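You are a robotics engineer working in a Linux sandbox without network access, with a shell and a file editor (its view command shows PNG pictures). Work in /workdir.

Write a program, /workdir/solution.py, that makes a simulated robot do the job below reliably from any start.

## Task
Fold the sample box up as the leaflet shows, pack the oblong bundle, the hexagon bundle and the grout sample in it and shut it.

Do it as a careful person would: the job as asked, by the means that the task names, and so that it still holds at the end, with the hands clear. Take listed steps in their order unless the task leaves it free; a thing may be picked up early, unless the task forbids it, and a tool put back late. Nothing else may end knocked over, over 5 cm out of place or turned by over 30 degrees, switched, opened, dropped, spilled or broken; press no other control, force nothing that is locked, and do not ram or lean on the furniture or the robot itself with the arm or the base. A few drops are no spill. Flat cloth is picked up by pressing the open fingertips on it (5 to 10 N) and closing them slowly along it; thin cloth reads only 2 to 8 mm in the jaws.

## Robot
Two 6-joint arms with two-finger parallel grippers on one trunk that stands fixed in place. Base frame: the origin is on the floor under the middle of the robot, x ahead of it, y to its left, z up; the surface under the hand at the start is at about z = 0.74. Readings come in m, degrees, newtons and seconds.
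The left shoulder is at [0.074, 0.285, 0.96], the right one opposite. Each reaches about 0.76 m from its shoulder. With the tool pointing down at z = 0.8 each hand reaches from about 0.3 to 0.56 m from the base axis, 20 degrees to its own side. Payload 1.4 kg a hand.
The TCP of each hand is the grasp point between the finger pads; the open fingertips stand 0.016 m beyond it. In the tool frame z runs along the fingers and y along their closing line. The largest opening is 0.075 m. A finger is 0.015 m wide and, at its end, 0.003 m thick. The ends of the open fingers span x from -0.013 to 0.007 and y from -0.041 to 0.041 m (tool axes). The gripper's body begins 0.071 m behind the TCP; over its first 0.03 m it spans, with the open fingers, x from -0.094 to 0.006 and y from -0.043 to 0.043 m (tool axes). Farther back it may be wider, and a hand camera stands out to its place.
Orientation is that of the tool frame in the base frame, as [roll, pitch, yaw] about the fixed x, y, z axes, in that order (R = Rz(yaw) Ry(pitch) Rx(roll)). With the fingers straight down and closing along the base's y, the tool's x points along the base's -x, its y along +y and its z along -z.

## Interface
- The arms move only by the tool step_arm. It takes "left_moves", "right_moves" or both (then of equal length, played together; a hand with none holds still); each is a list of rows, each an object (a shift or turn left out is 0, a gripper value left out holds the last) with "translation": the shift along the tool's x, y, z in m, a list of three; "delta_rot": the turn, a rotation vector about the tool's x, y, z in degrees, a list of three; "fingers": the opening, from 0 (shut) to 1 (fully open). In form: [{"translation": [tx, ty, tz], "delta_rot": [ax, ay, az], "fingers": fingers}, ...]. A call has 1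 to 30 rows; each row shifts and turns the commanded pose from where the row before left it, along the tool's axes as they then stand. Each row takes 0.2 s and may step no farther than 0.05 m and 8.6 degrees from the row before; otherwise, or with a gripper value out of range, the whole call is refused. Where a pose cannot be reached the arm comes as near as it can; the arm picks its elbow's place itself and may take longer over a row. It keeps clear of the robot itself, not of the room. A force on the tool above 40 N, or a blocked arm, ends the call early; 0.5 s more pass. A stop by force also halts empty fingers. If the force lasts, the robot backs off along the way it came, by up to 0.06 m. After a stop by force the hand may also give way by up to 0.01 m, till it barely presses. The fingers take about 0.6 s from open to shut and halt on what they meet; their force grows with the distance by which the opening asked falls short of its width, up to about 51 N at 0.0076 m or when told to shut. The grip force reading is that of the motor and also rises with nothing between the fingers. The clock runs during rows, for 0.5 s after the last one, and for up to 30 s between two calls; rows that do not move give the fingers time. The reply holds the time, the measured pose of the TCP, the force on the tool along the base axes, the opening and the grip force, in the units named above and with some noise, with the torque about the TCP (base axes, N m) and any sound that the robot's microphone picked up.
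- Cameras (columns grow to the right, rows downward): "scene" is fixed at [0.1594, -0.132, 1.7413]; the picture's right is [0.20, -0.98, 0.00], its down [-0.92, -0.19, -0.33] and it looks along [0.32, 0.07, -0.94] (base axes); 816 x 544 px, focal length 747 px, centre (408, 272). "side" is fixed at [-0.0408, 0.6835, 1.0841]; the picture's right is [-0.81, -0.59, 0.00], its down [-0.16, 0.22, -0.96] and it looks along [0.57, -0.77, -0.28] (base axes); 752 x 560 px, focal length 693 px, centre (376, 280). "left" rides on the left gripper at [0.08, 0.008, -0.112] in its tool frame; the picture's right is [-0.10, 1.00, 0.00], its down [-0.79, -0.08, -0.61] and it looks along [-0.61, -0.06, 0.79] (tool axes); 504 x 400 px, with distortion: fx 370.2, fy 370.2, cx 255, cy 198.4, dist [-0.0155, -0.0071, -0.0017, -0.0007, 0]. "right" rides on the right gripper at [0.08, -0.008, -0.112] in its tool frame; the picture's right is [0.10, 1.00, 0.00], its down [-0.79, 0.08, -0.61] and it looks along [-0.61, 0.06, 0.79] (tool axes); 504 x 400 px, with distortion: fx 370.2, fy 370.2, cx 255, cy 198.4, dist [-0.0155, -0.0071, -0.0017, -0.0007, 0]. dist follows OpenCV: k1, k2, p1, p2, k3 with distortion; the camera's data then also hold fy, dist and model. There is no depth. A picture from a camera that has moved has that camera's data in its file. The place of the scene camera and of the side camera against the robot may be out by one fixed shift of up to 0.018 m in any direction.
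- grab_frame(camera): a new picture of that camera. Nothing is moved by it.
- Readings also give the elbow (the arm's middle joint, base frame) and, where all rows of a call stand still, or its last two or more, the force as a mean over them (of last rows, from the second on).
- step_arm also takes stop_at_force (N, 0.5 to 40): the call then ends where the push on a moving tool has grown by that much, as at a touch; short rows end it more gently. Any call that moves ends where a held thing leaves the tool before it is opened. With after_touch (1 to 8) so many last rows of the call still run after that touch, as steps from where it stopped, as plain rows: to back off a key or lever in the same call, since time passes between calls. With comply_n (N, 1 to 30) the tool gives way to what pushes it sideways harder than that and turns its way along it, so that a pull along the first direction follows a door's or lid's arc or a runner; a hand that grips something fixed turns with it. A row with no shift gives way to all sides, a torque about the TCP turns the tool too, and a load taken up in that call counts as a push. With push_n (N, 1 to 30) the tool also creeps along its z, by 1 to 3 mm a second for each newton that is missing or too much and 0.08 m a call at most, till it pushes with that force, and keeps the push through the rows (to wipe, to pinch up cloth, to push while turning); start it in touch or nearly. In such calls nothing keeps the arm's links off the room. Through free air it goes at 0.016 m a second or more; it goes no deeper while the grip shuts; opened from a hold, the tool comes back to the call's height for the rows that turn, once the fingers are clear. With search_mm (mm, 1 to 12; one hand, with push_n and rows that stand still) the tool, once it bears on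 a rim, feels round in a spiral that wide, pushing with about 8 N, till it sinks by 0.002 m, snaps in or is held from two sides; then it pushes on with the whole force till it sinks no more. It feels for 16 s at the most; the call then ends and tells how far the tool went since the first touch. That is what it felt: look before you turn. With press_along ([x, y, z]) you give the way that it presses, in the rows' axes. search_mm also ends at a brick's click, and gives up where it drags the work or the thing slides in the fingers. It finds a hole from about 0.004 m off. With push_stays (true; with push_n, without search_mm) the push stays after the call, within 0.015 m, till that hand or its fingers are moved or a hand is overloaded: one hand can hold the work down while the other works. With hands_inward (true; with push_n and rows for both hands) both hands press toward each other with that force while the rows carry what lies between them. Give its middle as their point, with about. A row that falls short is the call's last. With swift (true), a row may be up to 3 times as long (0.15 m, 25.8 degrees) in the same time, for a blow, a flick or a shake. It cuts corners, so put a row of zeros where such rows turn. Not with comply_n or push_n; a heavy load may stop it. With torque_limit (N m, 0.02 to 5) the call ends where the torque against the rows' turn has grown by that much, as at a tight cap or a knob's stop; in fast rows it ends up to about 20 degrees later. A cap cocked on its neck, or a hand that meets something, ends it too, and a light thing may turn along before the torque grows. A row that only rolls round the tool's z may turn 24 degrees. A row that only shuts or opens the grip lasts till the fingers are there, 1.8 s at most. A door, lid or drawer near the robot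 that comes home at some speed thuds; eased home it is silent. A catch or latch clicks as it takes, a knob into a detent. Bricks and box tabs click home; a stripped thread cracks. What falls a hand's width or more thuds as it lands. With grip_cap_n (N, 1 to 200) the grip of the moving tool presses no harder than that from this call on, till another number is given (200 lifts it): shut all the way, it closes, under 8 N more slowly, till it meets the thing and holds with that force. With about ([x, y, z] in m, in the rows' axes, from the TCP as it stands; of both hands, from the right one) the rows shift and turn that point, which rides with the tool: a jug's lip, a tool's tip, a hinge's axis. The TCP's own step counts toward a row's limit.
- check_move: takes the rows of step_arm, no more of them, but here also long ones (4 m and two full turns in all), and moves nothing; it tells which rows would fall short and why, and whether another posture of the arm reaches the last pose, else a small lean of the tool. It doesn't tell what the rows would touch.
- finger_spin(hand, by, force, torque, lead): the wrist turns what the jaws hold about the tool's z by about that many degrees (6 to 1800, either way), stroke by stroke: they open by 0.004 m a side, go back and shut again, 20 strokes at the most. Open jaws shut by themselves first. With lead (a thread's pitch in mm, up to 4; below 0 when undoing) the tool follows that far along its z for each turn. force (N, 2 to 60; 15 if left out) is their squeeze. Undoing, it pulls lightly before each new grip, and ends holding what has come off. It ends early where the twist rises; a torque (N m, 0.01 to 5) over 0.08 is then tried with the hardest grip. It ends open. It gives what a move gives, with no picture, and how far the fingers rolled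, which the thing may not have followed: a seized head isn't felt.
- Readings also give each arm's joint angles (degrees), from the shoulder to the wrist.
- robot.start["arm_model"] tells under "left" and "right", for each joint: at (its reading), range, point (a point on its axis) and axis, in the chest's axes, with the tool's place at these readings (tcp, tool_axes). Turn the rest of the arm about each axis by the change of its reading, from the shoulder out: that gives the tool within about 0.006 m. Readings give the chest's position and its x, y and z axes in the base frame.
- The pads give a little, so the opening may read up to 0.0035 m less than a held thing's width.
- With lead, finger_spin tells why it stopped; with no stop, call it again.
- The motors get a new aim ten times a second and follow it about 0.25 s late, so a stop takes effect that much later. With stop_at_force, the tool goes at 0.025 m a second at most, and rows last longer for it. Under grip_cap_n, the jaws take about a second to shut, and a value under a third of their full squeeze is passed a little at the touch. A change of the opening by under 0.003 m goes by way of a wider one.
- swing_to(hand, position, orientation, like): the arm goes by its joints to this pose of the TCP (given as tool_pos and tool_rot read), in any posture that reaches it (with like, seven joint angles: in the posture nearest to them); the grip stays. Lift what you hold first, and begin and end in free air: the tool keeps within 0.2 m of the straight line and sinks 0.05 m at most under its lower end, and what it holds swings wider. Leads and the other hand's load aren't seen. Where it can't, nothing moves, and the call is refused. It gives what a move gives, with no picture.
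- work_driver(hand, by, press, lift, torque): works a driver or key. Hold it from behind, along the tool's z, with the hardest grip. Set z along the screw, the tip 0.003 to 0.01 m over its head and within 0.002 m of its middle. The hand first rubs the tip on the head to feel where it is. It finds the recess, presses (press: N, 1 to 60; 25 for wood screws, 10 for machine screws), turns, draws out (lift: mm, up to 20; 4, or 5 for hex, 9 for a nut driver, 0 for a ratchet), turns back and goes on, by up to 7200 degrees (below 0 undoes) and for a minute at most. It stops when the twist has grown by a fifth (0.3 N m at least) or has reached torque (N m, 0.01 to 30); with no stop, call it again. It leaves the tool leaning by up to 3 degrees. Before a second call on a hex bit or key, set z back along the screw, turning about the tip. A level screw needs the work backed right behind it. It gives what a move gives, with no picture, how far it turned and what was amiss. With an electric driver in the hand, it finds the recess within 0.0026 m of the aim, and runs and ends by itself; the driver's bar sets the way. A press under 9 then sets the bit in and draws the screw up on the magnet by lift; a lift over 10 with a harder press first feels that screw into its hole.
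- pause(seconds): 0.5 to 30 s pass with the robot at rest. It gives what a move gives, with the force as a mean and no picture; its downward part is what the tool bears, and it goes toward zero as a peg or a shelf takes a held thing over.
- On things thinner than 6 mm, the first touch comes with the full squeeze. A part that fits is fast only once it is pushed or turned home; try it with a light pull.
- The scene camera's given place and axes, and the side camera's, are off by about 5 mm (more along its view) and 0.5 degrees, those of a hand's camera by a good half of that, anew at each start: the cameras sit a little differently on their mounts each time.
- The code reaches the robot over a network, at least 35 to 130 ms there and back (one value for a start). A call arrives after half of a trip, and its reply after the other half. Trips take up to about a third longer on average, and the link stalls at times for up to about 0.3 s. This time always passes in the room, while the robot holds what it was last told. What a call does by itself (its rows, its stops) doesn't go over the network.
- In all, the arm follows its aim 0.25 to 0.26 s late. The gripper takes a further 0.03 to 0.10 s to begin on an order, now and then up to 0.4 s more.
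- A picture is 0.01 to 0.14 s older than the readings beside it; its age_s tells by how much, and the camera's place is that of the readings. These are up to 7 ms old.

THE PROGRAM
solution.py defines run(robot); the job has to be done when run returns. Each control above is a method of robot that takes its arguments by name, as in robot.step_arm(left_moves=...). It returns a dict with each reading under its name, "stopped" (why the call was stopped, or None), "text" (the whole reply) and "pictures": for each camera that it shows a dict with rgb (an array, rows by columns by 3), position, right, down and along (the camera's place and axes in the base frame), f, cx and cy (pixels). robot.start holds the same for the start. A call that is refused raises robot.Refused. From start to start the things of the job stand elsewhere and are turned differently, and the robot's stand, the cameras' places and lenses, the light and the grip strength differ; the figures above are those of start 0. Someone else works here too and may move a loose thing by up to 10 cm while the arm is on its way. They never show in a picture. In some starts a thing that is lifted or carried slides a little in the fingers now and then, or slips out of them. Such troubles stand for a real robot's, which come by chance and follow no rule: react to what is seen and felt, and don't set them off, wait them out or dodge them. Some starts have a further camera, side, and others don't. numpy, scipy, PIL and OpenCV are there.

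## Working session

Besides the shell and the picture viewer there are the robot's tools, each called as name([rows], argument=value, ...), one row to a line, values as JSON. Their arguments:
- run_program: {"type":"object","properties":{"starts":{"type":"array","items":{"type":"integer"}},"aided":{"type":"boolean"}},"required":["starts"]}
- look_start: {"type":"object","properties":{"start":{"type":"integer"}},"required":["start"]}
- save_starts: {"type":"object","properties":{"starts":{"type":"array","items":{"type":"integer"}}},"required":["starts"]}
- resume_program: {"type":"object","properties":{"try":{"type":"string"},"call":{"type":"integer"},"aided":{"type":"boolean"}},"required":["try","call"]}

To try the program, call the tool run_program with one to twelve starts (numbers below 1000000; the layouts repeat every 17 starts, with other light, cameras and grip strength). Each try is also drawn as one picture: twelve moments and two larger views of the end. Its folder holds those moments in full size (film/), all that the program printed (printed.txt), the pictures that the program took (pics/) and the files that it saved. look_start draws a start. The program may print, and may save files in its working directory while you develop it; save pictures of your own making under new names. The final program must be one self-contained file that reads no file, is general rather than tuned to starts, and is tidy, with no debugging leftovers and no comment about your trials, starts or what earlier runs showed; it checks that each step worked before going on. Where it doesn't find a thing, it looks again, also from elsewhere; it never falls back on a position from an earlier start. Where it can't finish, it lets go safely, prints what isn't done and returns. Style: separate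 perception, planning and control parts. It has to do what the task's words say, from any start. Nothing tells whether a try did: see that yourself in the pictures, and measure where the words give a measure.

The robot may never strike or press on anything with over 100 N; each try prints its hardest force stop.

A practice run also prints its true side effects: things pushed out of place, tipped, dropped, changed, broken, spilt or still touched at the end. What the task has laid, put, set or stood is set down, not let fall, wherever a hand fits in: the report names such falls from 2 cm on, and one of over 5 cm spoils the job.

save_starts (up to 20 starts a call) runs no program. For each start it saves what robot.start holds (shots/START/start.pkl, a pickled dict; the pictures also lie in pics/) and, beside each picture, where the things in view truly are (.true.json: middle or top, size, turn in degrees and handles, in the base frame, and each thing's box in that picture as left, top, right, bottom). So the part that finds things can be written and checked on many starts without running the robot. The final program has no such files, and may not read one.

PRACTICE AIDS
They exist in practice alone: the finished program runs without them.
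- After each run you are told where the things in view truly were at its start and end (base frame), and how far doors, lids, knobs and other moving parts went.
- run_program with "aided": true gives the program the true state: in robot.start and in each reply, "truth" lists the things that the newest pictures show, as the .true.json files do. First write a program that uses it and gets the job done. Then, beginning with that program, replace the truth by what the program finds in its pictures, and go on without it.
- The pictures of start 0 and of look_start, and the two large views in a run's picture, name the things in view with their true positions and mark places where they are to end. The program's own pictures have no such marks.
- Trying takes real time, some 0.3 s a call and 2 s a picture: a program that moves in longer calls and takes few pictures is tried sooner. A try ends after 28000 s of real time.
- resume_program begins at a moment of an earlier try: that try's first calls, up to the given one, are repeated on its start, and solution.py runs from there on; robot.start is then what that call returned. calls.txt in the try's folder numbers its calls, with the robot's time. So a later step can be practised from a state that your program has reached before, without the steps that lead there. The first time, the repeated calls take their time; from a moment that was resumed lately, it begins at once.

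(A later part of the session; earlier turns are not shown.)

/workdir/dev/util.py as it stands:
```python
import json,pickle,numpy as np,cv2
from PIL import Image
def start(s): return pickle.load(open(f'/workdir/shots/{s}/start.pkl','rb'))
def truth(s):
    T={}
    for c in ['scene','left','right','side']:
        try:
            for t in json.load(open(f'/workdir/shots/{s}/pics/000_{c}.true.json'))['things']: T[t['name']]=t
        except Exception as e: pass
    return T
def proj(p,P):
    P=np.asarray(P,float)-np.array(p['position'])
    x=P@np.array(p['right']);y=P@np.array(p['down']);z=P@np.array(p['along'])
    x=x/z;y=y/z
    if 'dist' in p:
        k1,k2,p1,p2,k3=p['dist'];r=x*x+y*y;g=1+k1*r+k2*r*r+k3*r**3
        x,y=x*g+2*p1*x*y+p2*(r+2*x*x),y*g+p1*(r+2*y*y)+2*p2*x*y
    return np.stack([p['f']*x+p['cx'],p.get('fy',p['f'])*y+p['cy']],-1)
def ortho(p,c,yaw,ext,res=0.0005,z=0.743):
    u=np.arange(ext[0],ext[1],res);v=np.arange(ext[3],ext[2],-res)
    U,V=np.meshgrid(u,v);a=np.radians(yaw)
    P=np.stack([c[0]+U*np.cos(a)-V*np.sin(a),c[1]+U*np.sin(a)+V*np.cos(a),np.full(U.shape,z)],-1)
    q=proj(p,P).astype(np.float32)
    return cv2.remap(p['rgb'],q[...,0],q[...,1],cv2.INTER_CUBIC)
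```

View /tmp/m0.png

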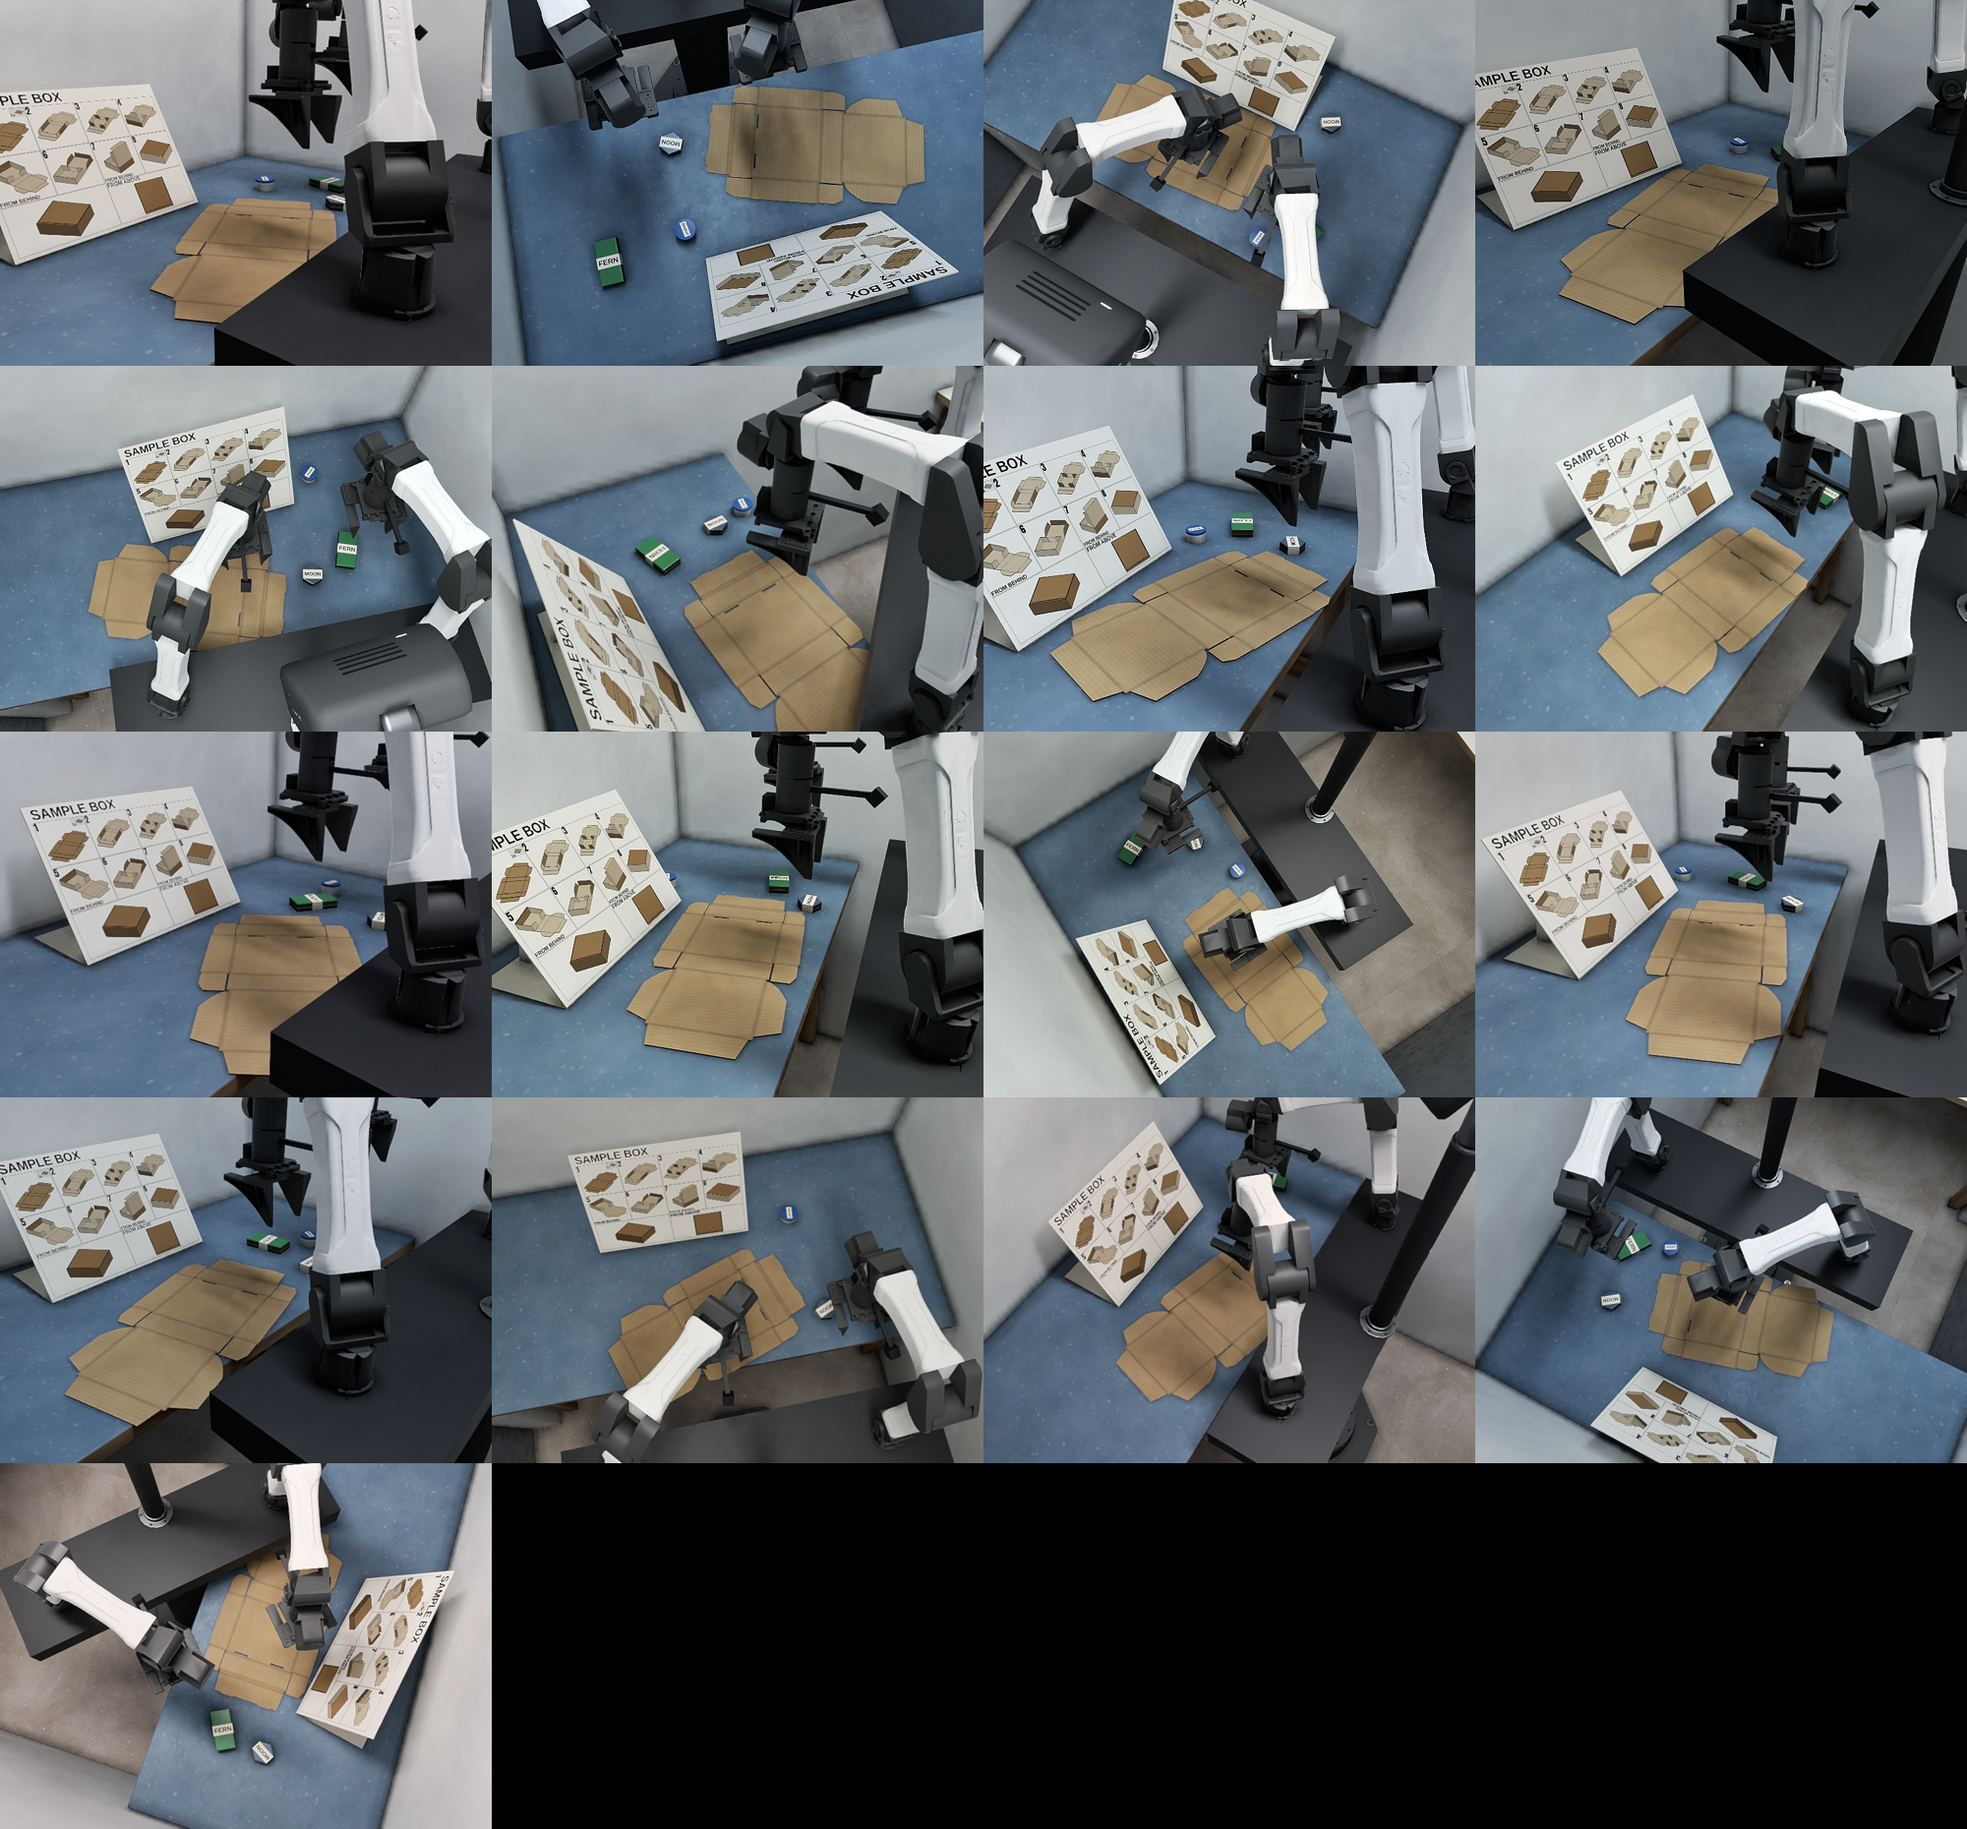

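```bash
cd /workdir; ls runs/002_start0 runs/002_start0/*/; cut -c1-330 runs/002_start0/printed.txt | head -75; head -5 runs/002_start0/calls.txt
```

```text
runs/002_start0:
calls.txt
film
film.png
pics
printed.txt
solution.py

runs/002_start0/film/:
00_0s.png
01_6s.png
02_6s.png
03_11s.png
04_17s.png
05_17s.png
06_23s.png
07_23s.png
08_28s.png
09_28s.png
10_28s.png
11_30s.png

runs/002_start0/pics/:
000_left.json
000_left.png
000_right.json
000_right.png
000_scene.json
000_scene.png
000_side.json
000_side.png
033_scene.json
033_scene.png
/workdir/runs/002_start0 ['.link', 'solution.py', 'printed.txt', 'pics'] ['Refused', 'start']
 {'stopped': None, 'time_s': 0.0, 'right_tool_pos': [0.3142, -0.238, 0.9995], 'right_tool_rot': [179.2, 0.2, 180.0], 'right_force': [0.3, -0.7, -0.8], 'right_width': 0.075} ['scene', 'right', 'left', 'side']
still {'stopped': None, 'time_s': 1.1, 'right_tool_pos': [0.3143, -0.2381, 0.9995], 'right_tool_rot': [179.2, 0.2, 179.9], 'right_force': [-0.2, -0.2, 0.5], 'right_width': 0.075} []
time_s: 1.1
left_tool_pos: [0.2742, 0.0314, 0.9524]
left_tool_rot: [-179.7, 1.2, 179.7]
left_force: [-0.3, 0.0, 0.4]
left_mean force: [-0.04, -0.03, 0.01]
left_wrist_torque: [0.0, -0.04, 0.01]
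left_width: 0.0749
left_finger_force: 0.1
left_joint angles: [46.4, 21.4, 0.0, 85.1, 72.5, 90.7, 46.2]
left_elbow: [0.1361, 0.2185, 1.2084]
right_tool_pos: [0.3143, -0.2381, 0.9995]
right_tool_rot: [179.2, 0.2, 179.9]
right_force: [-0.2, -0.2, 0.5]
right_mean force: [-0.01, 0.09, 0.05]
right_wrist_torque: [0.0, -0.02, 0.0]
right_width: 0.075
right_finger_force: 0.0
right_joint angles: [11.3, 6.9, 0.0, 92.8, 80.0, 89.3, 11.4]
right_elbow: [0.1083, -0.2908, 1.222]
right joints allow a turn about the tool's z of: [110.0, -140.0]
chest position: [0.0002, -0.0, 0.9599]
chest axes: [[1.0, 0.0, 0.0], [0.0, 1.0, 0.0], [0.0, 0.0, 1.0]] 0.5849447250366211
still {'stopped': None, 'time_s': 2.1, 'right_tool_pos': [0.3143, -0.2381, 0.9995], 'right_tool_rot': [179.2, 0.2, 179.9], 'right_force': [0.0, -0.2, -0.7], 'right_width': 0.075} []
still {'stopped': None, 'time_s': 3.1, 'right_tool_pos': [0.3143, -0.2381, 0.9995], 'right_tool_rot': [179.2, 0.2, 179.9], 'right_force': [0.0, -0.6, 0.3], 'right_width': 0.075} []
still {'stopped': None, 'time_s': 4.0, 'right_tool_pos': [0.3143, -0.2381, 0.9995], 'right_tool_rot': [179.2, 0.2, 179.9], 'right_force': [-0.4, 0.3, -1.2], 'right_width': 0.075} []
x2mm {'stopped': None, 'time_s': 4.8, 'right_tool_pos': [0.3144, -0.2382, 0.9995], 'right_tool_rot': [179.2, 0.2, 179.9], 'right_force': [-1.5, 0.0, -0.8], 'right_width': 0.075} []
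x2mm {'stopped': None, 'time_s': 5.7, 'right_tool_pos': [0.3155, -0.2384, 0.9998], 'right_tool_rot': [179.2, 0.2, 179.8], 'right_force': [-3.2, -0.9, -2.0], 'right_width': 0.075} []
x2mm {'stopped': None, 'time_s': 6.5, 'right_tool_pos': [0.3184, -0.238, 0.9996], 'right_tool_rot': [179.2, 0.2, 179.8], 'right_force': [-2.1, -0.5, -0.5], 'right_width': 0.075} []
x2mm {'stopped': None, 'time_s': 7.3, 'right_tool_pos': [0.3201, -0.2377, 0.9997], 'right_tool_rot': [179.2, 0.2, 179.8], 'right_force': [-1.8, 0.5, -1.2], 'right_width': 0.075} []
x2mm {'stopped': None, 'time_s': 8.1, 'right_tool_pos': [0.3221, -0.2374, 0.9995], 'right_tool_rot': [179.2, 0.3, 179.8], 'right_force': [-1.5, -0.5, -1.4], 'right_width': 0.075} []
x2mm {'stopped': None, 'time_s': 8.9, 'right_tool_pos': [0.3243, -0.2369, 0.9994], 'right_tool_rot': [179.2, 0.4, 179.8], 'right_force': [-0.6, -1.0, -2.5], 'right_width': 0.075} []
z2mm {'stopped': None, 'time_s': 9.7, 'right_tool_pos': [0.326, -0.2369, 1.0014], 'right_tool_rot': [179.1, 0.7, 179.8], 'right_force': [-1.4, 0.4, -1.4], 'right_width': 0.075} []
z2mm {'stopped': None, 'time_s': 10.4, 'right_tool_pos': [0.3263, -0.2369, 1.0034], 'right_tool_rot': [179.1, 0.8, 179.8], 'right_force': [-2.0, 0.4, -1.1], 'right_width': 0.075} []
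z2mm {'stopped': None, 'time_s': 11.2, 'right_tool_pos': [0.3264, -0.2368, 1.0054], 'right_tool_rot': [179.1, 0.8, 179.8], 'right_force': [-1.1, -1.0, -1.7], 'right_width': 0.075} []
z2mm {'stopped': None, 'time_s': 12.0, 'right_tool_pos': [0.3256, -0.2369, 1.0073], 'right_tool_rot': [179.2, 0.7, 179.8], 'right_force': [-1.3, 0.7, -1.9], 'right_width': 0.075} []
z2mm {'stopped': None, 'time_s': 12.8, 'right_tool_pos': [0.3255, -0.2369, 1.0095], 'right_tool_rot': [179.1, 0.7, 179.8], 'right_force': [-1.4, 0.3, -0.8], 'right_width': 0.075} []
z2mm {'stopped': None, 'time_s': 13.6, 'right_tool_pos': [0.3257, -0.2369, 1.0119], 'right_tool_rot': [179.1, 0.8, 179.8], 'right_force': [-1.8, 0.1, -1.2], 'right_width': 0.075} []
y2mm {'stopped': None, 'time_s': 14.3, 'right_tool_pos': [0.3259, -0.2357, 1.0116], 'right_tool_rot': [179.1, 0.8, -180.0], 'right_force': [-1.5, -1.1, -1.1], 'right_width': 0.075} []
y2mm {'stopped': None, 'time_s': 15.1, 'right_tool_pos': [0.3258, -0.2356, 1.0117], 'right_tool_rot': [179.1, 0.8, -180.0], 'right_force': [-2.0, -0.7, -2.2], 'right_width': 0.075} []
y2mm {'stopped': None, 'time_s': 15.9, 'right_tool_pos': [0.3263, -0.2339, 1.0116], 'right_tool_rot': [179.1, 0.8, -180.0], 'right_force': [-1.3, -0.7, -0.5], 'right_width': 0.075} []
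y2mm {'stopped': None, 'time_s': 16.7, 'right_tool_pos': [0.326, -0.2322, 1.0114], 'right_tool_rot': [179.1, 0.8, -179.9], 'right_force': [-1.5, -1.0, -1.6], 'right_width': 0.075} []
y2mm {'stopped': None, 'time_s': 17.5, 'right_tool_pos': [0.3267, -0.2301, 1.0111], 'right_tool_rot': [179.1, 0.7, -179.9], 'right_force': [-1.8, -1.2, -1.9], 'right_width': 0.075} []
y2mm {'stopped': None, 'time_s': 18.2, 'right_tool_pos': [0.3266, -0.2274, 1.0117], 'right_tool_rot': [179.1, 0.7, -180.0], 'right_force': [-1.8, -0.7, -2.0], 'right_width': 0.075} []
x100 {'stopped': None, 'time_s': 20.2, 'right_tool_pos': [0.3888, -0.2242, 1.0121], 'right_tool_rot': [179.1, 0.8, 179.8], 'right_force': [-2.7, -0.3, -0.5], 'right_width': 0.075} []
z100 {'stopped': None, 'time_s': 22.8, 'right_tool_pos': [0.3902, -0.2237, 0.9169], 'right_tool_rot': [179.1, 0.9, 179.8], 'right_force': [0.0, 0.4, 0.4], 'right_width': 0.075} []
z-100 {'stopped': None, 'time_s': 25.4, 'right_tool_pos': [0.3892, -0.2244, 1.0095], 'right_tool_rot': [179.2, 0.6, 179.8], 'right_force': [-3.5, -0.3, -1.1], 'right_width': 0.075} []
x-100 {'stopped': None, 'time_s': 28.0, 'right_tool_pos': [0.2906, -0.2272, 1.0097], 'right_tool_rot': [179.3, -0.3, -180.0], 'right_force': [2.8, 0.1, 1.0], 'right_width': 0.075} []
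{'stopped': None, 'text': 'right hand would fall short: row 1 (row 1: joint 4 at its end (1 is at the shoulder); short by 0.392 m and 0.0 degrees; no clear posture reaches the last pose from here)', 'right hand would fall short': 'row 1 (row 1: joint 4 at its end (1 is at the shoulder); short by 0.392 m and 0.0 degrees; no clear
dict_keys(['stopped', 'text', 'taken', 'truth', 'pictures']) taken 1.0452625751495361
[{'name': 'sample box', 'centre': [0.415, -0.011, 0.741], 'size': [0.183, 0.163, 0.003], 'yaw': 27.0, 'tilt': 0, 'foot_top_z': [0.74, 0.743]}, {'name': 'oblong bundle', 'centre': [0.444, -0.365, 0.75], 'size': [0.102, 0.051, 0.021], 'yaw': -12.0, 'tilt': 0, 'foot_top_z': [0.74, 0.761]}, {'name': 'sample box inside', 'top': [0.41
time_s: 29.7
left_tool_pos: [0.2742, 0.0314, 0.9524]
left_tool_rot: [-179.7, 1.2, 179.7]
left_force: [0.1, 0.6, -0.2]
left_mean force: [-0.1, 0.04, -0.13]
left_wrist_torque: [0.0, -0.02, 0.01]
left_width: 0.0749
left_finger_force: 0.2
left_joint angles: [46.4, 21.4, 0.0, 85.1, 72.5, 90.7, 46.2]
left_elbow: [0.1361, 0.2185, 1.2084]
right_tool_pos: [0.2906, -0.2272, 1.0096]
right_tool_rot: [179.3, -0.3, -180.0]
right_force: [1.4, 0.1, 0.8]
right_mean force: [1.72, 0.02, 0.8]
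right_wrist_torque: [-0.01, -0.03, 0.02]
right_width: 0.075
right_finger_force: 0.1
right_joint angles: [14.4, 2.9, 0.0, 94.9, 82.3, 89.2, 14.4]
right_elbow: [0.0932, -0.2916, 1.2246]
chest position: [0.0002, -0.0, 0.9599]
chest axes: [[1.0, 0.0, 0.0], [0.0, 1.0, 0.0], [0.0, 0.0, 1.0]]
1 1.1 s step_arm
2 2.1 s step_arm
3 3.1 s step_arm
4 4.0 s step_arm
5 4.8 s step_arm
```

```bash
cd /workdir; cat > dev/kin.py <<'E'
import numpy as np
import cv2
from scipy.spatial.transform import Rotation as Rot

X, Y, Z = np.eye(3)
HANDS = ("left", "right")


def unit(v):
    v = np.asarray(v, float)
    return v / np.linalg.norm(v, axis=-1, keepdims=True)


def turn(axis, degrees):
    return cv2.Rodrigues(unit(axis) * np.radians(degrees))[0]


def pose(R=np.eye(3), p=(0, 0, 0)):
    T = np.eye(4)
    T[:3, :3], T[:3, 3] = R, p
    return T


def inv(T):
    return pose(T[:3, :3].T, -T[:3, :3].T @ T[:3, 3])


def apply(T, points):
    return np.asarray(points, float) @ T[:3, :3].T + T[:3, 3]


def about(point, axis, degrees):
    R = turn(axis, degrees)
    return pose(R, np.asarray(point, float) - R @ point)


def shifted(T, by):
    return pose(T[:3, :3], T[:3, 3] + by)


def rotvec(R):
    return np.degrees(Rot.from_matrix(R).as_rotvec())


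def aim(along, x_hint):
    """Tool axes with the fingers along one direction and x nearest to another."""
    z = unit(along)
    y = unit(np.cross(z, x_hint))
    return np.stack([np.cross(y, z), y, z], 1)


def blend(A, B, s):
    w = Rot.from_matrix(A[:3, :3].T @ B[:3, :3]).as_rotvec()
    return pose(A[:3, :3] @ cv2.Rodrigues(w * s)[0], A[:3, 3] * (1 - s) + B[:3, 3] * s)


def wrap(degrees):
    return (np.asarray(degrees) + 180.0) % 360.0 - 180.0


class Arm:
    """Closed-form kinematics: base yaw, three parallel pitch joints, wrist yaw and roll."""

    def __init__(self, model, chest):
        used = [0, 1, 3, 4, 5, 6]
        self.at = np.array(model["at"])[used]
        self.range = np.array(model["range"])[used]
        self.point = apply(chest, model["point"])[used]
        self.axis = unit(np.array(model["axis"])[used] @ chest[:3, :3].T)
        self.tool = chest @ pose(Rot.from_matrix(np.array(model["tool_axes"]).T).as_matrix(), model["tcp"])
        p, a = self.point, self.axis
        wrist = p[5] + a[5] * ((p[4] - p[5]) @ a[5])
        self.wrist_in_tool = apply(inv(self.tool), wrist)
        out = np.cross(a[1], Z)
        self.heading = np.arctan2(out[1], out[0])
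        flat = lambda v: complex(v @ out, v @ Z)
        self.shoulder = flat(p[1] - p[0])
        self.upper, self.fore, self.neck = flat(p[2] - p[1]), flat(p[3] - p[2]), flat(wrist - p[3])
        self.neck_axis = flat(a[4])
        self.wrist_at = self._wrist_angles(self.tool[None, :3, :3], a[1][None], a[4][None])

    def _wrist_angles(self, R, normal, neck_axis):
        roll_axis = R[:, :, 2] * np.sign(self.axis[5] @ self.tool[:3, 2])
        yaw = np.arctan2((np.cross(normal, roll_axis) * neck_axis).sum(1), (normal * roll_axis).sum(1))
        roll = np.arctan2((np.cross(neck_axis, R[:, :, 0]) * roll_axis).sum(1), (neck_axis * R[:, :, 0]).sum(1))
        return np.degrees(np.stack([yaw, roll], 1))

    def forward(self, q):
        T = np.eye(4)
        for point, axis, change in zip(self.point, self.axis, q - self.at):
            T = T @ about(point, axis, change)
        return T @ self.tool

    def inverse(self, poses):
        """Joint angles, margin to the joints' ends (degrees) and skeleton for many tool poses."""
        poses = np.asarray(poses).reshape(-1, 4, 4)
        R = poses[:, :3, :3]
        wrist = poses[:, :3, 3] + R @ self.wrist_in_tool
        d = wrist - self.point[0]
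        heading = np.arctan2(d[:, 1], d[:, 0])
        out = np.stack([np.cos(heading), np.sin(heading), 0 * heading], 1)
        normal = np.cross(Z, out)
        side = np.sign(np.cross(self.axis[1], self.tool[:3, 2]) @ self.axis[4])
        neck_axis = side * unit(np.cross(normal, R[:, :, 2]) + 1e-12)
        neck_turn = ((neck_axis * out).sum(1) + 1j * neck_axis[:, 2]) / self.neck_axis
        neck_turn /= np.abs(neck_turn)
        goal = np.hypot(d[:, 0], d[:, 1]) + 1j * d[:, 2] - self.neck * neck_turn - self.shoulder
        a, b, c = abs(self.upper), abs(self.fore), np.abs(goal)
        cos = (a * a + c * c - b * b) / (2 * a * c)
        upper = a * goal / c * np.exp(1j * np.arccos(np.clip(cos, -1, 1)))
        pitch = -np.degrees(np.angle([upper / self.upper, (goal - upper) / self.fore, neck_turn]))
        sign = np.sign(self.axis[1:4] @ self.axis[1])
        change = np.column_stack([np.degrees(heading - self.heading) * np.sign(self.axis[0, 2]),
                                  pitch[0], (pitch[1] - pitch[0]) * sign[1], (pitch[2] - pitch[1]) * sign[2],
                                  self._wrist_angles(R, normal, neck_axis) - self.wrist_at])
        middle = self.range.mean(1)
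        q = middle + wrap(self.at + change - middle)
        margin = np.minimum(q - self.range[:, 0], self.range[:, 1] - q).min(1)
        margin = np.minimum(margin, (a + b - 0.004 - c) * 600)
        lift = lambda w: self.point[0] + w.real[:, None] * out + w.imag[:, None] * Z
        shoulder = np.full(len(R), self.shoulder)
        skeleton = np.stack([lift(shoulder), lift(shoulder + upper), lift(shoulder + goal), wrist,
                             wrist - side * 0 * neck_axis + neck_axis], 1)
        return q, margin, skeleton
E
cd dev; python3 - <<'E'
from util import *; from kin import *
np.set_printoptions(precision=3,suppress=True,linewidth=200)
d=start(9);ch=pose(np.array(d['chest axes']).T,d['chest position'])
for h in HANDS:
    A=Arm(d['arm_model'][h],ch);print(A.wrist_in_tool,A.shoulder,abs(A.upper),abs(A.fore),A.neck)
    rng=np.random.default_rng(0)
    for i in range(4):
        q=A.at+rng.uniform(-30,30,6);print(q,A.inverse(A.forward(q))[0][0]-q)
    T=pose(Rot.from_euler('xyz',d[h+'_tool_rot'],degrees=True).as_matrix(),d[h+'_tool_pos']);print(A.inverse(T)[:2],d[h+'_joint angles'])
A=Arm(d['arm_model']['right'],ch)
for tilt in (-30,-15,0,15,30,45,60):
  for z in (0.756,0.85,0.95):
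    rs=np.arange(0.1,0.9,0.01)
    m=A.inverse([pose(aim([np.sin(np.radians(tilt)),0,-np.cos(np.radians(tilt))],-X),[.06+r,-.3,z]) for r in rs])[1]
    print(tilt,z,rs[m>2][[0,-1]] if (m>2).any() else None,end=' | ')
  print()
E
```

```text
[-0.044  0.    -0.166] (0.020017206842102536+0.04090000000000005j) 0.26400933693646594 0.25229756086585264 (0.001035076325470135-0.07397012124154578j)
[ 54.528   7.487  57.658  43.662 109.466  70.755] [-0.006 -0.001 -0.001  0.005 -0.005 -0.001]
[ 52.708  35.07   87.817  98.774 109.621  16.154] [-0.005  0.002 -0.005  0.005  0.004 -0.003]
[ 67.754  -6.685  98.979  53.209 112.461  48.478] [-0.006 -0.001 -0.002  0.005 -0.004 -0.005]
[ 34.293  16.661  56.899  50.127 100.907  54.821] [-0.005 -0.    -0.002  0.005 -0.004 -0.002]
(array([[46.306, 21.325, 85.204, 72.636, 90.725, 45.997]]), array([15.364])) [46.3, 21.3, 0.0, 85.2, 72.7, 90.7, 46.0]
[-0.044  0.    -0.166] (0.019962450084165414+0.04090000000000005j) 0.26405056160111645 0.2522714984560722 (0.0010654866884652202-0.07394974083863959j)
[ 22.948  -2.593  63.458  47.972 108.036  39.385] [-0.005 -0.002  0.     0.002 -0.005  0.002]
[ 21.128  24.99   93.617 103.084 108.191 -15.216] [-0.004  0.002 -0.005  0.004  0.003  0.001]
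[ 36.174 -16.765 104.779  57.519 111.031  17.108] [-0.006 -0.001 -0.002  0.003 -0.003 -0.001]
[ 2.713  6.581 62.699 54.437 99.477 23.451] [-0.005 -0.001 -0.     0.001 -0.004  0.001]
(array([[14.756, 11.236, 91.   , 76.952, 89.278, 14.66 ]]), array([11.048])) [14.7, 11.2, 0.0, 91.0, 77.0, 89.2, 14.6]
-30 0.756 [0.1  0.35] | -30 0.85 [0.1 0.3] | -30 0.95 [0.1  0.11] | 
-15 0.756 [0.1  0.42] | -15 0.85 [0.1  0.39] | -15 0.95 [0.1  0.28] | 
0 0.756 [0.1  0.48] | 0 0.85 [0.1  0.46] | 0 0.95 [0.1  0.41] | 
15 0.756 [0.13 0.54] | 15 0.85 [0.1  0.53] | 15 0.95 [0.1  0.49] | 
30 0.756 [0.2  0.61] | 30 0.85 [0.1  0.59] | 30 0.95 [0.1  0.56] | 
45 0.756 [0.26 0.66] | 45 0.85 [0.19 0.65] | 45 0.95 [0.1  0.63] | 
60 0.756 [0.33 0.71] | 60 0.85 [0.29 0.71] | 60 0.95 [0.16 0.69] | 
```

```bash
cd /workdir; cat > dev/exp_base.py <<'E'
import pickle, json
np.set_printoptions(precision=4,suppress=True,linewidth=200)
class M:
    def __init__(s,robot):
        s.robot=robot; s.r=robot.start; s.n=0
        s.cmd={h:s.tool(h) for h in HANDS}
        ch=pose(np.array(s.r['chest axes']).T,s.r['chest position'])
        am=robot.start.get('arm_model') or pickle.load(open('/workdir/shots/14/start.pkl','rb'))['arm_model']
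        s.arm={h:Arm(am[h],ch) for h in HANDS}
        s.T={}
        s.note(robot.start)
    def note(s,r):
        for t in r.get('truth') or []: s.T[t['name'].replace('sample box ','')]=t
    def box(s):
        b=s.T['sample box']; return pose(turn(Z,b['yaw']),[b['centre'][0],b['centre'][1],0.74])
    def tool(s,h): return pose(Rot.from_euler('xyz',s.r[h+'_tool_rot'],degrees=True).as_matrix(),s.r[h+'_tool_pos'])
    def rows(s,h,way,step,deg):
        out=[];T=s.cmd[h]
        for W in way:
            n=max(1,int(np.ceil(max(np.linalg.norm(W[:3,3]-T[:3,3])/step,np.linalg.norm(rotvec(T[:3,:3].T@W[:3,:3]))/deg))))
            out+=[blend(T,W,(i+1)/n) for i in range(n)];T=W
        return out
    def go(s,step=0.03,deg=8,fingers={},tag='',opts={},**ways):
        P={h:s.rows(h,w if isinstance(w,list) else [w],step,deg) for h,w in ways.items()}
        n=max(map(len,P.values()))
        for h in P:
            P[h]+=[P[h][-1]]*(n-len(P[h]))
            m=s.arm[h].inverse(P[h])[1]
            if m.min()<0: print('  !! IK',h,m.min(),m.argmin(),len(m))
        for a in range(0,n,30):
            kw={}
            for h in P:
                rows=[]
                for W in P[h][a:a+30]:
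                    D=inv(s.cmd[h])@W;s.cmd[h]=W
                    rows.append({'translation':D[:3,3].tolist(),'delta_rot':rotvec(D[:3,:3]).tolist()})
                    if h in fingers: rows[-1]['fingers']=fingers[h]
                kw[h+'_moves']=rows
            s.r=s.robot.step_arm(**kw,**opts);s.n+=1
            known=('time_s','tool_pos','tool_rot','force','torque','width','joint','elbow','chest')
            extra=[l for l in s.r['text'].split('\n') if not any(k in l.split(':')[0] for k in known)]
            if extra or s.r['stopped']: print('  >>',s.r['stopped'],extra)
            if s.r['stopped']:
                for h in P: s.cmd[h]=s.tool(h)
                break
        for h in P:
            T=s.tool(h)
            print(f"{s.n} {tag} {h[0]} t={s.r['time_s']} pos",T[:3,3],'err mm',np.round(1000*(T[:3,3]-s.cmd[h][:3,3]),1),'rot',np.round(rotvec(T[:3,:3]@s.cmd[h][:3,:3].T),1),'F',s.r[h+'_force'],'w',s.r[h+'_width'])
    def look(s,*cams):
        ang={}
        for c in cams:
            r=s.robot.grab_frame(camera=c);s.note(r);s.n+=1
            for t in r.get('truth') or []:
                if 'now' in t and abs(t['now'])>0.4: ang[t['name'].replace('sample box ','')]=t['now']
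        b=s.T['sample box']
        print(s.n,'LOOK',b['centre'],b['yaw'],b['tilt'],ang)
def tipat(B,p,along,xh):
    R=B[:3,:3]@aim(along,xh)
    return pose(R,apply(B,p)-R@[-0.003,0,0.016])
def lean(az,tilt):
    a,t=np.radians(az),np.radians(tilt)
    return np.array([-np.cos(a)*np.sin(t),-np.sin(a)*np.sin(t),-np.cos(t)])
E
cat > dev/e1.py <<'E'
def run(robot):
    m=M(robot);B=m.box()
    L=lambda z:tipat(B,[-0.03,0.06,z],lean(100,30),Y)
    R=lambda u,z,t=0:tipat(B,[u,-0.05,z],lean(-90,15),-X)
    m.go(left=L(0.1),right=R(0.16,0.12),fingers={'left':0,'right':0})
    m.look('scene','left','right')
    m.go(left=L(0.02),right=R(0.16,0.02))
    for z in (0.015,0.01,0.005,0,-0.005,-0.01):
        m.go(left=L(z),right=R(0.16,max(z,-0.005)),tag=f'z{z}')
    m.look('left','right')
    for u in (0.155,0.15,0.145,0.14,0.135):
        m.go(right=R(u,-0.003),tag=f'u{u}')
    m.look('scene','right')
    arc=lambda a,r=0.043:R(0.0915+r*np.cos(np.radians(a)),r*np.sin(np.radians(a)))
    m.go(right=[arc(5),arc(10),arc(15),arc(20)],step=0.003);m.look('scene','right')
    m.go(right=[arc(30),arc(40),arc(50)],step=0.004);m.look('scene','right')
    for a in (50,80,100,120,140):
        m.go(right=[arc(b,0.04) for b in range(max(a-30,50),a+1,10)],step=0.006);m.look('scene')
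        m.go(right=[arc(b,0.04) for b in range(a,max(a-70,15),-10)],step=0.01);m.look('scene','side')
    m.go(right=R(0.15,0.1));m.look('scene','right')
    robot.pause(seconds=20);m.look('scene')
E
cat > dev/mk.sh <<'E'
#!/bin/bash
cd /workdir/dev; cat "$@" > ../solution.py; python3 -m py_compile ../solution.py
E
chmod +x dev/mk.sh; dev/mk.sh kin.py exp_base.py e1.py
```

```text
(no output)
```

run_program(starts=[14], aided=true)

```text
start 14: the program ran to its end; ended at 66 s after 56 calls; force stops 0; side effects: sample box is still touched; picture: runs/003_start14/film.png
truly, at the start (base frame, m): sample box middle [0.319, 0.077, 0.741], turned -16.0 degrees; oblong bundle middle [0.438, -0.375, 0.75], turned -168.0 degrees; sample box inside top [0.319, 0.079, 0.743], turned -16.0 degrees; hexagon bundle middle [0.422, -0.221, 0.75], turned -175.0 degrees; grout sample middle [0.462, -0.143, 0.755], turned -177.0 degrees; sample box front wall middle [0.29, -0.026, 0.741], turned to -0.0 degrees (shut 90.0, open 0.0); sample box wall top middle [0.282, -0.054, 0.741], turned to -0.0 degrees (shut 90.0, open 0.0); sample box left side middle [0.206, 0.109, 0.741], turned to -0.0 degrees (shut 90.0, open 0.0); sample box left front ear middle [0.177, 0.005, 0.741], turned to -0.0 degrees (shut 90.0, open 0.0); sample box inner wall middle [0.275, -0.081, 0.741], turned to -0.0 degrees (shut 90.0, open 0.0); sample box right front ear middle [0.403, -0.058, 0.741], turned to -0.0 degrees (shut 90.0, open 0.0); sample box right side middle [0.432, 0.046, 0.741], turned to 0.0 degrees (shut 90.0, open 0.0); sample box back wall middle [0.348, 0.181, 0.741], turned to -0.0 degrees (shut 90.0, open 0.0); sample box left back ear middle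 [0.235, 0.212, 0.741], turned to 0.0 degrees (shut 90.0, open 0.0); sample box right back ear middle [0.46, 0.149, 0.741], turned to 0.0 degrees (shut 90.0, open 0.0); sample box lid middle [0.375, 0.279, 0.741], turned to 0.0 degrees (shut 90.0, open 0.0)
truly, at the end (base frame, m): sample box middle [0.32, 0.075, 0.741], turned -16.0 degrees; oblong bundle middle [0.438, -0.375, 0.75], turned -168.0 degrees; sample box inside top [0.32, 0.077, 0.743], turned -16.0 degrees; hexagon bundle middle [0.422, -0.221, 0.75], turned -175.0 degrees; grout sample middle [0.462, -0.143, 0.755], turned -177.0 degrees; sample box back wall middle [0.349, 0.179, 0.741], turned to 0.1 degrees (shut 90.0, open 0.0); sample box left back ear middle [0.237, 0.21, 0.742], turned to 0.1 degrees (shut 90.0, open 0.0); sample box left side middle [0.207, 0.108, 0.742], turned to 0.1 degrees (shut 90.0, open 0.0); sample box right front ear middle [0.402, -0.06, 0.742], turned to -0.0 degrees (shut 90.0, open 0.0); sample box right side middle [0.432, 0.043, 0.742], turned to 0.8 degrees (shut 90.0, open 0.0); sample box lid middle [0.378, 0.277, 0.742], turned to -0.1 degrees (shut 90.0, open 0.0); sample box right back ear middle [0.462, 0.146, 0.742], turned to 0.0 degrees (shut 90.0, open 0.0); sample box left lid wing middle [0.276, 0.309, 0.742], turned to 0.0 degrees (shut 90.0, open 0.0); sample box front wall middle [0.29, -0.028, 0.742], turned to -0.0 degrees (shut 90.0, open 0.0); sample box left front ear middle [0.178, 0.004, 0.742], turned to -0.0 degrees (shut 90.0, open 0.0); sample box right lid wing middle [0.481, 0.25, 0.742], turned to -0.0 degrees (shut 90.0, open 0.0)
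truly, parts that move: sample box front wall turns from 90 (shut) to 0 (open) degrees: -0 at the start, -0 to -0 on the way, -0 at the end; sample box wall top turns from 90 (shut) to 0 (open) degrees: -0 at the start, -0 to -0 on the way, -0 at the end; sample box left side turns from 90 (shut) to 0 (open) degrees: -0 at the start, -0 to 0.1 on the way, 0.1 at the end; sample box left front ear turns from 90 (shut) to 0 (open) degrees: -0 at the start, -0 to -0 on the way, -0 at the end; sample box inner wall turns from 90 (shut) to 0 (open) degrees: -0 at the start, -0 to -0 on the way, -0 at the end; sample box right front ear turns from 90 (shut) to 0 (open) degrees: -0 at the start, -0 to -0 on the way, -0 at the end; sample box right side turns from 90 (shut) to 0 (open) degrees: 0 at the start, 0 to 3.3 on the way, 0.8 at the end; sample box back wall turns from 90 (shut) to 0 (open) degrees: -0 at the start, -0 to 0.1 on the way, 0.1 at the end
-0.1, 1.1] w 0.0003
18 u0.135 r t=14.8 pos [ 0.4501 -0.0156  0.7589] err mm [19.1 -4.2  6.4] rot [ 0.4 -3.  -0.9] F [4.7, -2.1, 2.4] w 0.0003
20 LOOK [0.319, 0.077, 0.741] -16.0 0 {}
21  r t=17.5 pos [ 0.4435 -0.0151  0.7628] err mm [15.5 -4.5 -7.4] rot [-0.3 -2.4 -0.5] F [5.5, 0.2, -1.5] w 0.0003
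23 LOOK [0.319, 0.077, 0.741] -16.0 0 {'right side': 3.3}
24  r t=19.6 pos [ 0.421  -0.0103  0.7813] err mm [ 5.3 -3.2 -7.1] rot [-0.9 -0.6 -0. ] F [3.1, 1.6, -0.3] w 0.0003
26 LOOK [0.319, 0.077, 0.741] -16.0 0 {'right side': 0.8}
27  r t=20.6 pos [ 0.4166 -0.0113  0.7786] err mm [ 2.7 -4.8 -7.5] rot [-1.2  0.1 -0. ] F [1.4, 1.3, -0.2] w 0.0003
28 LOOK [0.319, 0.077, 0.741] -16.0 0 {'right side': 0.8}
29  r t=22.1 pos [ 0.4226 -0.0118  0.7722] err mm [-2.7 -2.   3.1] rot [-0.6  0.1 -0.3] F [-3.8, -1.9, 1.1] w 0.0003
31 LOOK [0.319, 0.077, 0.741] -16.0 0 {'right side': 0.8}
32  r t=25.0 pos [ 0.3941 -0.0053  0.7888] err mm [-1.7 -3.9 -6. ] rot [-0.8  0.9  0.2] F [2.5, 0.6, -0.2] w 0.0003
33 LOOK [0.319, 0.077, 0.741] -16.0 0 {'right side': 0.8}
34  r t=27.1 pos [ 0.4216 -0.0115  0.772 ] err mm [-3.7 -1.7  2.9] rot [-0.6  0.2 -0.3] F [-2.2, -1.3, 0.8] w 0.0003
36 LOOK [0.319, 0.076, 0.741] -16.0 0 {'right side': 0.8}
37  r t=30.4 pos [ 0.3799 -0.0003  0.7893] err mm [-2.6 -2.8 -5.5] rot [-0.4  1.1  0.2] F [3.6, 1.5, -0.8] w 0.0003
38 LOOK [0.319, 0.076, 0.741] -16.0 0 {'right side': 0.8}
39  r t=32.5 pos [ 0.4173 -0.0073  0.784 ] err mm [-1.3  0.6  2.8] rot [-0.  -0.5 -0.3] F [-3.6, -2.9, 0.3] w 0.0003
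41 LOOK [0.319, 0.076, 0.741] -16.0 0 {'right side': 0.8}
42  r t=35.8 pos [0.368  0.0032 0.7846] err mm [-1.9 -2.9 -5.5] rot [-0.2  1.1  0.3] F [4.0, 1.4, -1.9] w 0.0003
43 LOOK [0.319, 0.076, 0.741] -16.0 0 {'right side': 0.8}
44  r t=38.0 pos [ 0.4067 -0.0047  0.7933] err mm [-1.7  0.3  3.2] rot [ 0.2 -0.6 -0.2] F [-4.4, -1.8, 0.6] w 0.0003
46 LOOK [0.319, 0.076, 0.741] -16.0 0 {'right side': 0.8}
47  r t=41.2 pos [0.3571 0.0068 0.7778] err mm [-2.6 -2.2 -3.4] rot [-0.1  1.2  0.4] F [2.1, 0.6, -0.8] w 0.0003
48 LOOK [0.319, 0.076, 0.741] -16.0 0 {'right side': 0.8}
49  r t=43.4 pos [0.3939 0.     0.7999] err mm [-1.9  1.4  5.1] rot [ 0.6 -0.6 -0.2] F [-1.4, -1.1, 0.6] w 0.0003
51 LOOK [0.319, 0.076, 0.741] -16.0 0 {'right side': 0.8}
52  r t=44.8 pos [ 0.4443 -0.0164  0.8585] err mm [-1.1 -0.8  3. ] rot [-0.1 -0.6 -0.3] F [-3.9, -2.0, -0.5] w 0.0003
54 LOOK [0.319, 0.076, 0.741] -16.0 0 {'right side': 0.8}
55 LOOK [0.32, 0.075, 0.741] -16.0 0 {'right side': 0.8}
```

```bash
cd /workdir; head -28 runs/003_start14/printed.txt; ls runs/003_start14/pics/*.png | xargs -n1 basename | tr '\n' ' '; cat > dev/mont.py <<'E'
import sys,glob
from PIL import Image,ImageDraw
# mont.py run cols width name...
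run=glob.glob(f'/workdir/runs/{int(sys.argv[1]):03d}_*')[0];cols=int(sys.argv[2]);w=int(sys.argv[3])
fs=[]
for n in sys.argv[4:]: fs+=sorted(glob.glob(f'{run}/pics/{n}*.png')+glob.glob(f'{run}/{n}*.png')+glob.glob(f'{run}/{n}*.jpg'))
h=int(w*.78);M=Image.new('RGB',(cols*w,-(-len(fs)//cols)*h))
for i,f in enumerate(fs):
    im=Image.open(f).convert('RGB');k=min(w/im.width,h/im.height);im=im.resize((int(im.width*k),int(im.height*k)),Image.LANCZOS);ImageDraw.Draw(im).text((3,3),f.split('/')[-1],fill=(255,255,0));M.paste(im,(i%cols*w,i//cols*h))
M.save('/tmp/m.png')
E
python3 dev/mont.py 3 3 504 '01[0-9]_' '02[0-6]_'
```

```text
1  l t=3.6 pos [0.3095 0.1517 0.8555] err mm [ 1.1 -1.7  3.1] rot [ 0.1 -0.6  0.2] F [0.2, -1.6, 1.3] w 0.0
1  r t=3.6 pos [ 0.4539 -0.0225  0.8792] err mm [-1.1 -4.2  3.7] rot [-0.4 -0.3  0.2] F [-3.0, -2.4, -0.9] w 0.0003
4 LOOK [0.319, 0.077, 0.741] -16.0 0 {}
5  l t=5.5 pos [0.3083 0.1538 0.775 ] err mm [-0.1  0.4  2.6] rot [ 0.3 -0.1  0.2] F [0.0, 0.0, 0.2] w 0.0
5  r t=5.5 pos [ 0.4591 -0.0183  0.7857] err mm [ 4.1  0.  10.2] rot [-0.1 -0.9  0.2] F [-2.1, -1.1, 1.1] w 0.0003
6 z0.015 l t=6.5 pos [0.3088 0.154  0.7695] err mm [0.4 0.6 2.1] rot [ 0.3 -0.2  0.2] F [0.1, 0.2, 1.1] w 0.0
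6 z0.015 r t=6.5 pos [ 0.4586 -0.0193  0.7797] err mm [ 3.6 -1.   9.2] rot [-0.1 -0.8  0.2] F [1.0, 0.3, 1.0] w 0.0003
7 z0.01 l t=7.3 pos [0.3093 0.1538 0.7648] err mm [0.9 0.4 2.4] rot [ 0.3 -0.2  0.2] F [0.1, -0.9, 2.5] w 0.0
7 z0.01 r t=7.3 pos [ 0.4588 -0.0188  0.7755] err mm [ 3.8 -0.5 10. ] rot [-0.1 -0.9  0.2] F [-0.4, 0.2, 1.1] w 0.0003
8 z0.005 l t=8.1 pos [0.3091 0.1534 0.7593] err mm [0.7 0.  1.9] rot [ 0.3 -0.2  0.1] F [0.7, 0.2, 1.2] w 0.0
8 z0.005 r t=8.1 pos [ 0.4583 -0.0191  0.7694] err mm [ 3.3 -0.8  8.9] rot [-0.1 -0.9  0.2] F [0.2, -0.4, 0.8] w 0.0003
9 z0 l t=8.9 pos [0.3091 0.1532 0.7556] err mm [ 0.7 -0.2  3.2] rot [ 0.3 -0.3  0.1] F [-0.1, 0.0, 0.8] w 0.0
9 z0 r t=8.9 pos [ 0.4582 -0.0194  0.7644] err mm [ 3.2 -1.1  8.9] rot [-0.1 -0.9  0.2] F [1.0, 0.5, 1.2] w 0.0003
10 z-0.005 l t=9.7 pos [0.3095 0.1531 0.7546] err mm [ 1.1 -0.3  7.2] rot [ 0.3 -0.3  0.1] F [-1.0, 2.0, 6.6] w 0.0
10 z-0.005 r t=9.7 pos [ 0.4576 -0.0199  0.7581] err mm [ 2.6 -1.6  7.6] rot [-0.3 -0.5  0.2] F [-1.2, -0.8, 0.8] w 0.0003
11 z-0.01 l t=10.5 pos [0.3096 0.153  0.7544] err mm [ 1.2 -0.4 12. ] rot [ 0.2 -0.3  0.2] F [-2.8, 3.8, 16.8] w 0.0
11 z-0.01 r t=10.5 pos [ 0.4575 -0.0199  0.7581] err mm [ 2.5 -1.6  7.6] rot [-0.3 -0.5  0.2] F [-0.2, 0.1, 0.3] w 0.0003
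13 LOOK [0.319, 0.077, 0.741] -16.0 0 {}
14 u0.155 r t=11.6 pos [ 0.457  -0.0191  0.7583] err mm [ 6.8 -2.2  5.8] rot [-0.1 -0.9  0.2] F [3.1, 0.4, 2.7] w 0.0003
15 u0.15 r t=12.4 pos [ 0.4566 -0.0188  0.7586] err mm [11.2 -3.2  6.1] rot [ 0.3 -1.5 -0.1] F [5.1, 0.6, 2.8] w 0.0003
16 u0.145 r t=13.2 pos [ 0.456  -0.0185  0.7588] err mm [15.4 -4.3  6.3] rot [ 0.6 -2.2 -0.7] F [4.4, 0.6, 2.9] w 0.0003
17 u0.14 r t=14.0 pos [ 0.454  -0.0171  0.7589] err mm [18.2 -4.3  6.4] rot [ 0.5 -2.6 -0.8] F [6.7, -0.1, 1.1] w 0.0003
18 u0.135 r t=14.8 pos [ 0.4501 -0.0156  0.7589] err mm [19.1 -4.2  6.4] rot [ 0.4 -3.  -0.9] F [4.7, -2.1, 2.4] w 0.0003
20 LOOK [0.319, 0.077, 0.741] -16.0 0 {}
21  r t=17.5 pos [ 0.4435 -0.0151  0.7628] err mm [15.5 -4.5 -7.4] rot [-0.3 -2.4 -0.5] F [5.5, 0.2, -1.5] w 0.0003
23 LOOK [0.319, 0.077, 0.741] -16.0 0 {'right side': 3.3}
24  r t=19.6 pos [ 0.421  -0.0103  0.7813] err mm [ 5.3 -3.2 -7.1] rot [-0.9 -0.6 -0. ] F [3.1, 1.6, -0.3] w 0.0003
26 LOOK [0.319, 0.077, 0.741] -16.0 0 {'right side': 0.8}
000_left.png 000_right.png 000_scene.png 000_side.png 002_scene.png 003_left.png 004_right.png 013_left.png 014_right.png 021_scene.png 022_right.png 024_scene.png 025_right.png 027_scene.png 028_right.png 030_scene.png 032_scene.png 033_side.png 035_scene.png 037_scene.png 038_side.png 040_scene.png 042_scene.png 043_side.png 045_scene.png 047_scene.png 048_side.png 050_scene.png 052_scene.png 053_side.png 055_scene.png 056_right.png 059_scene.png 
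```

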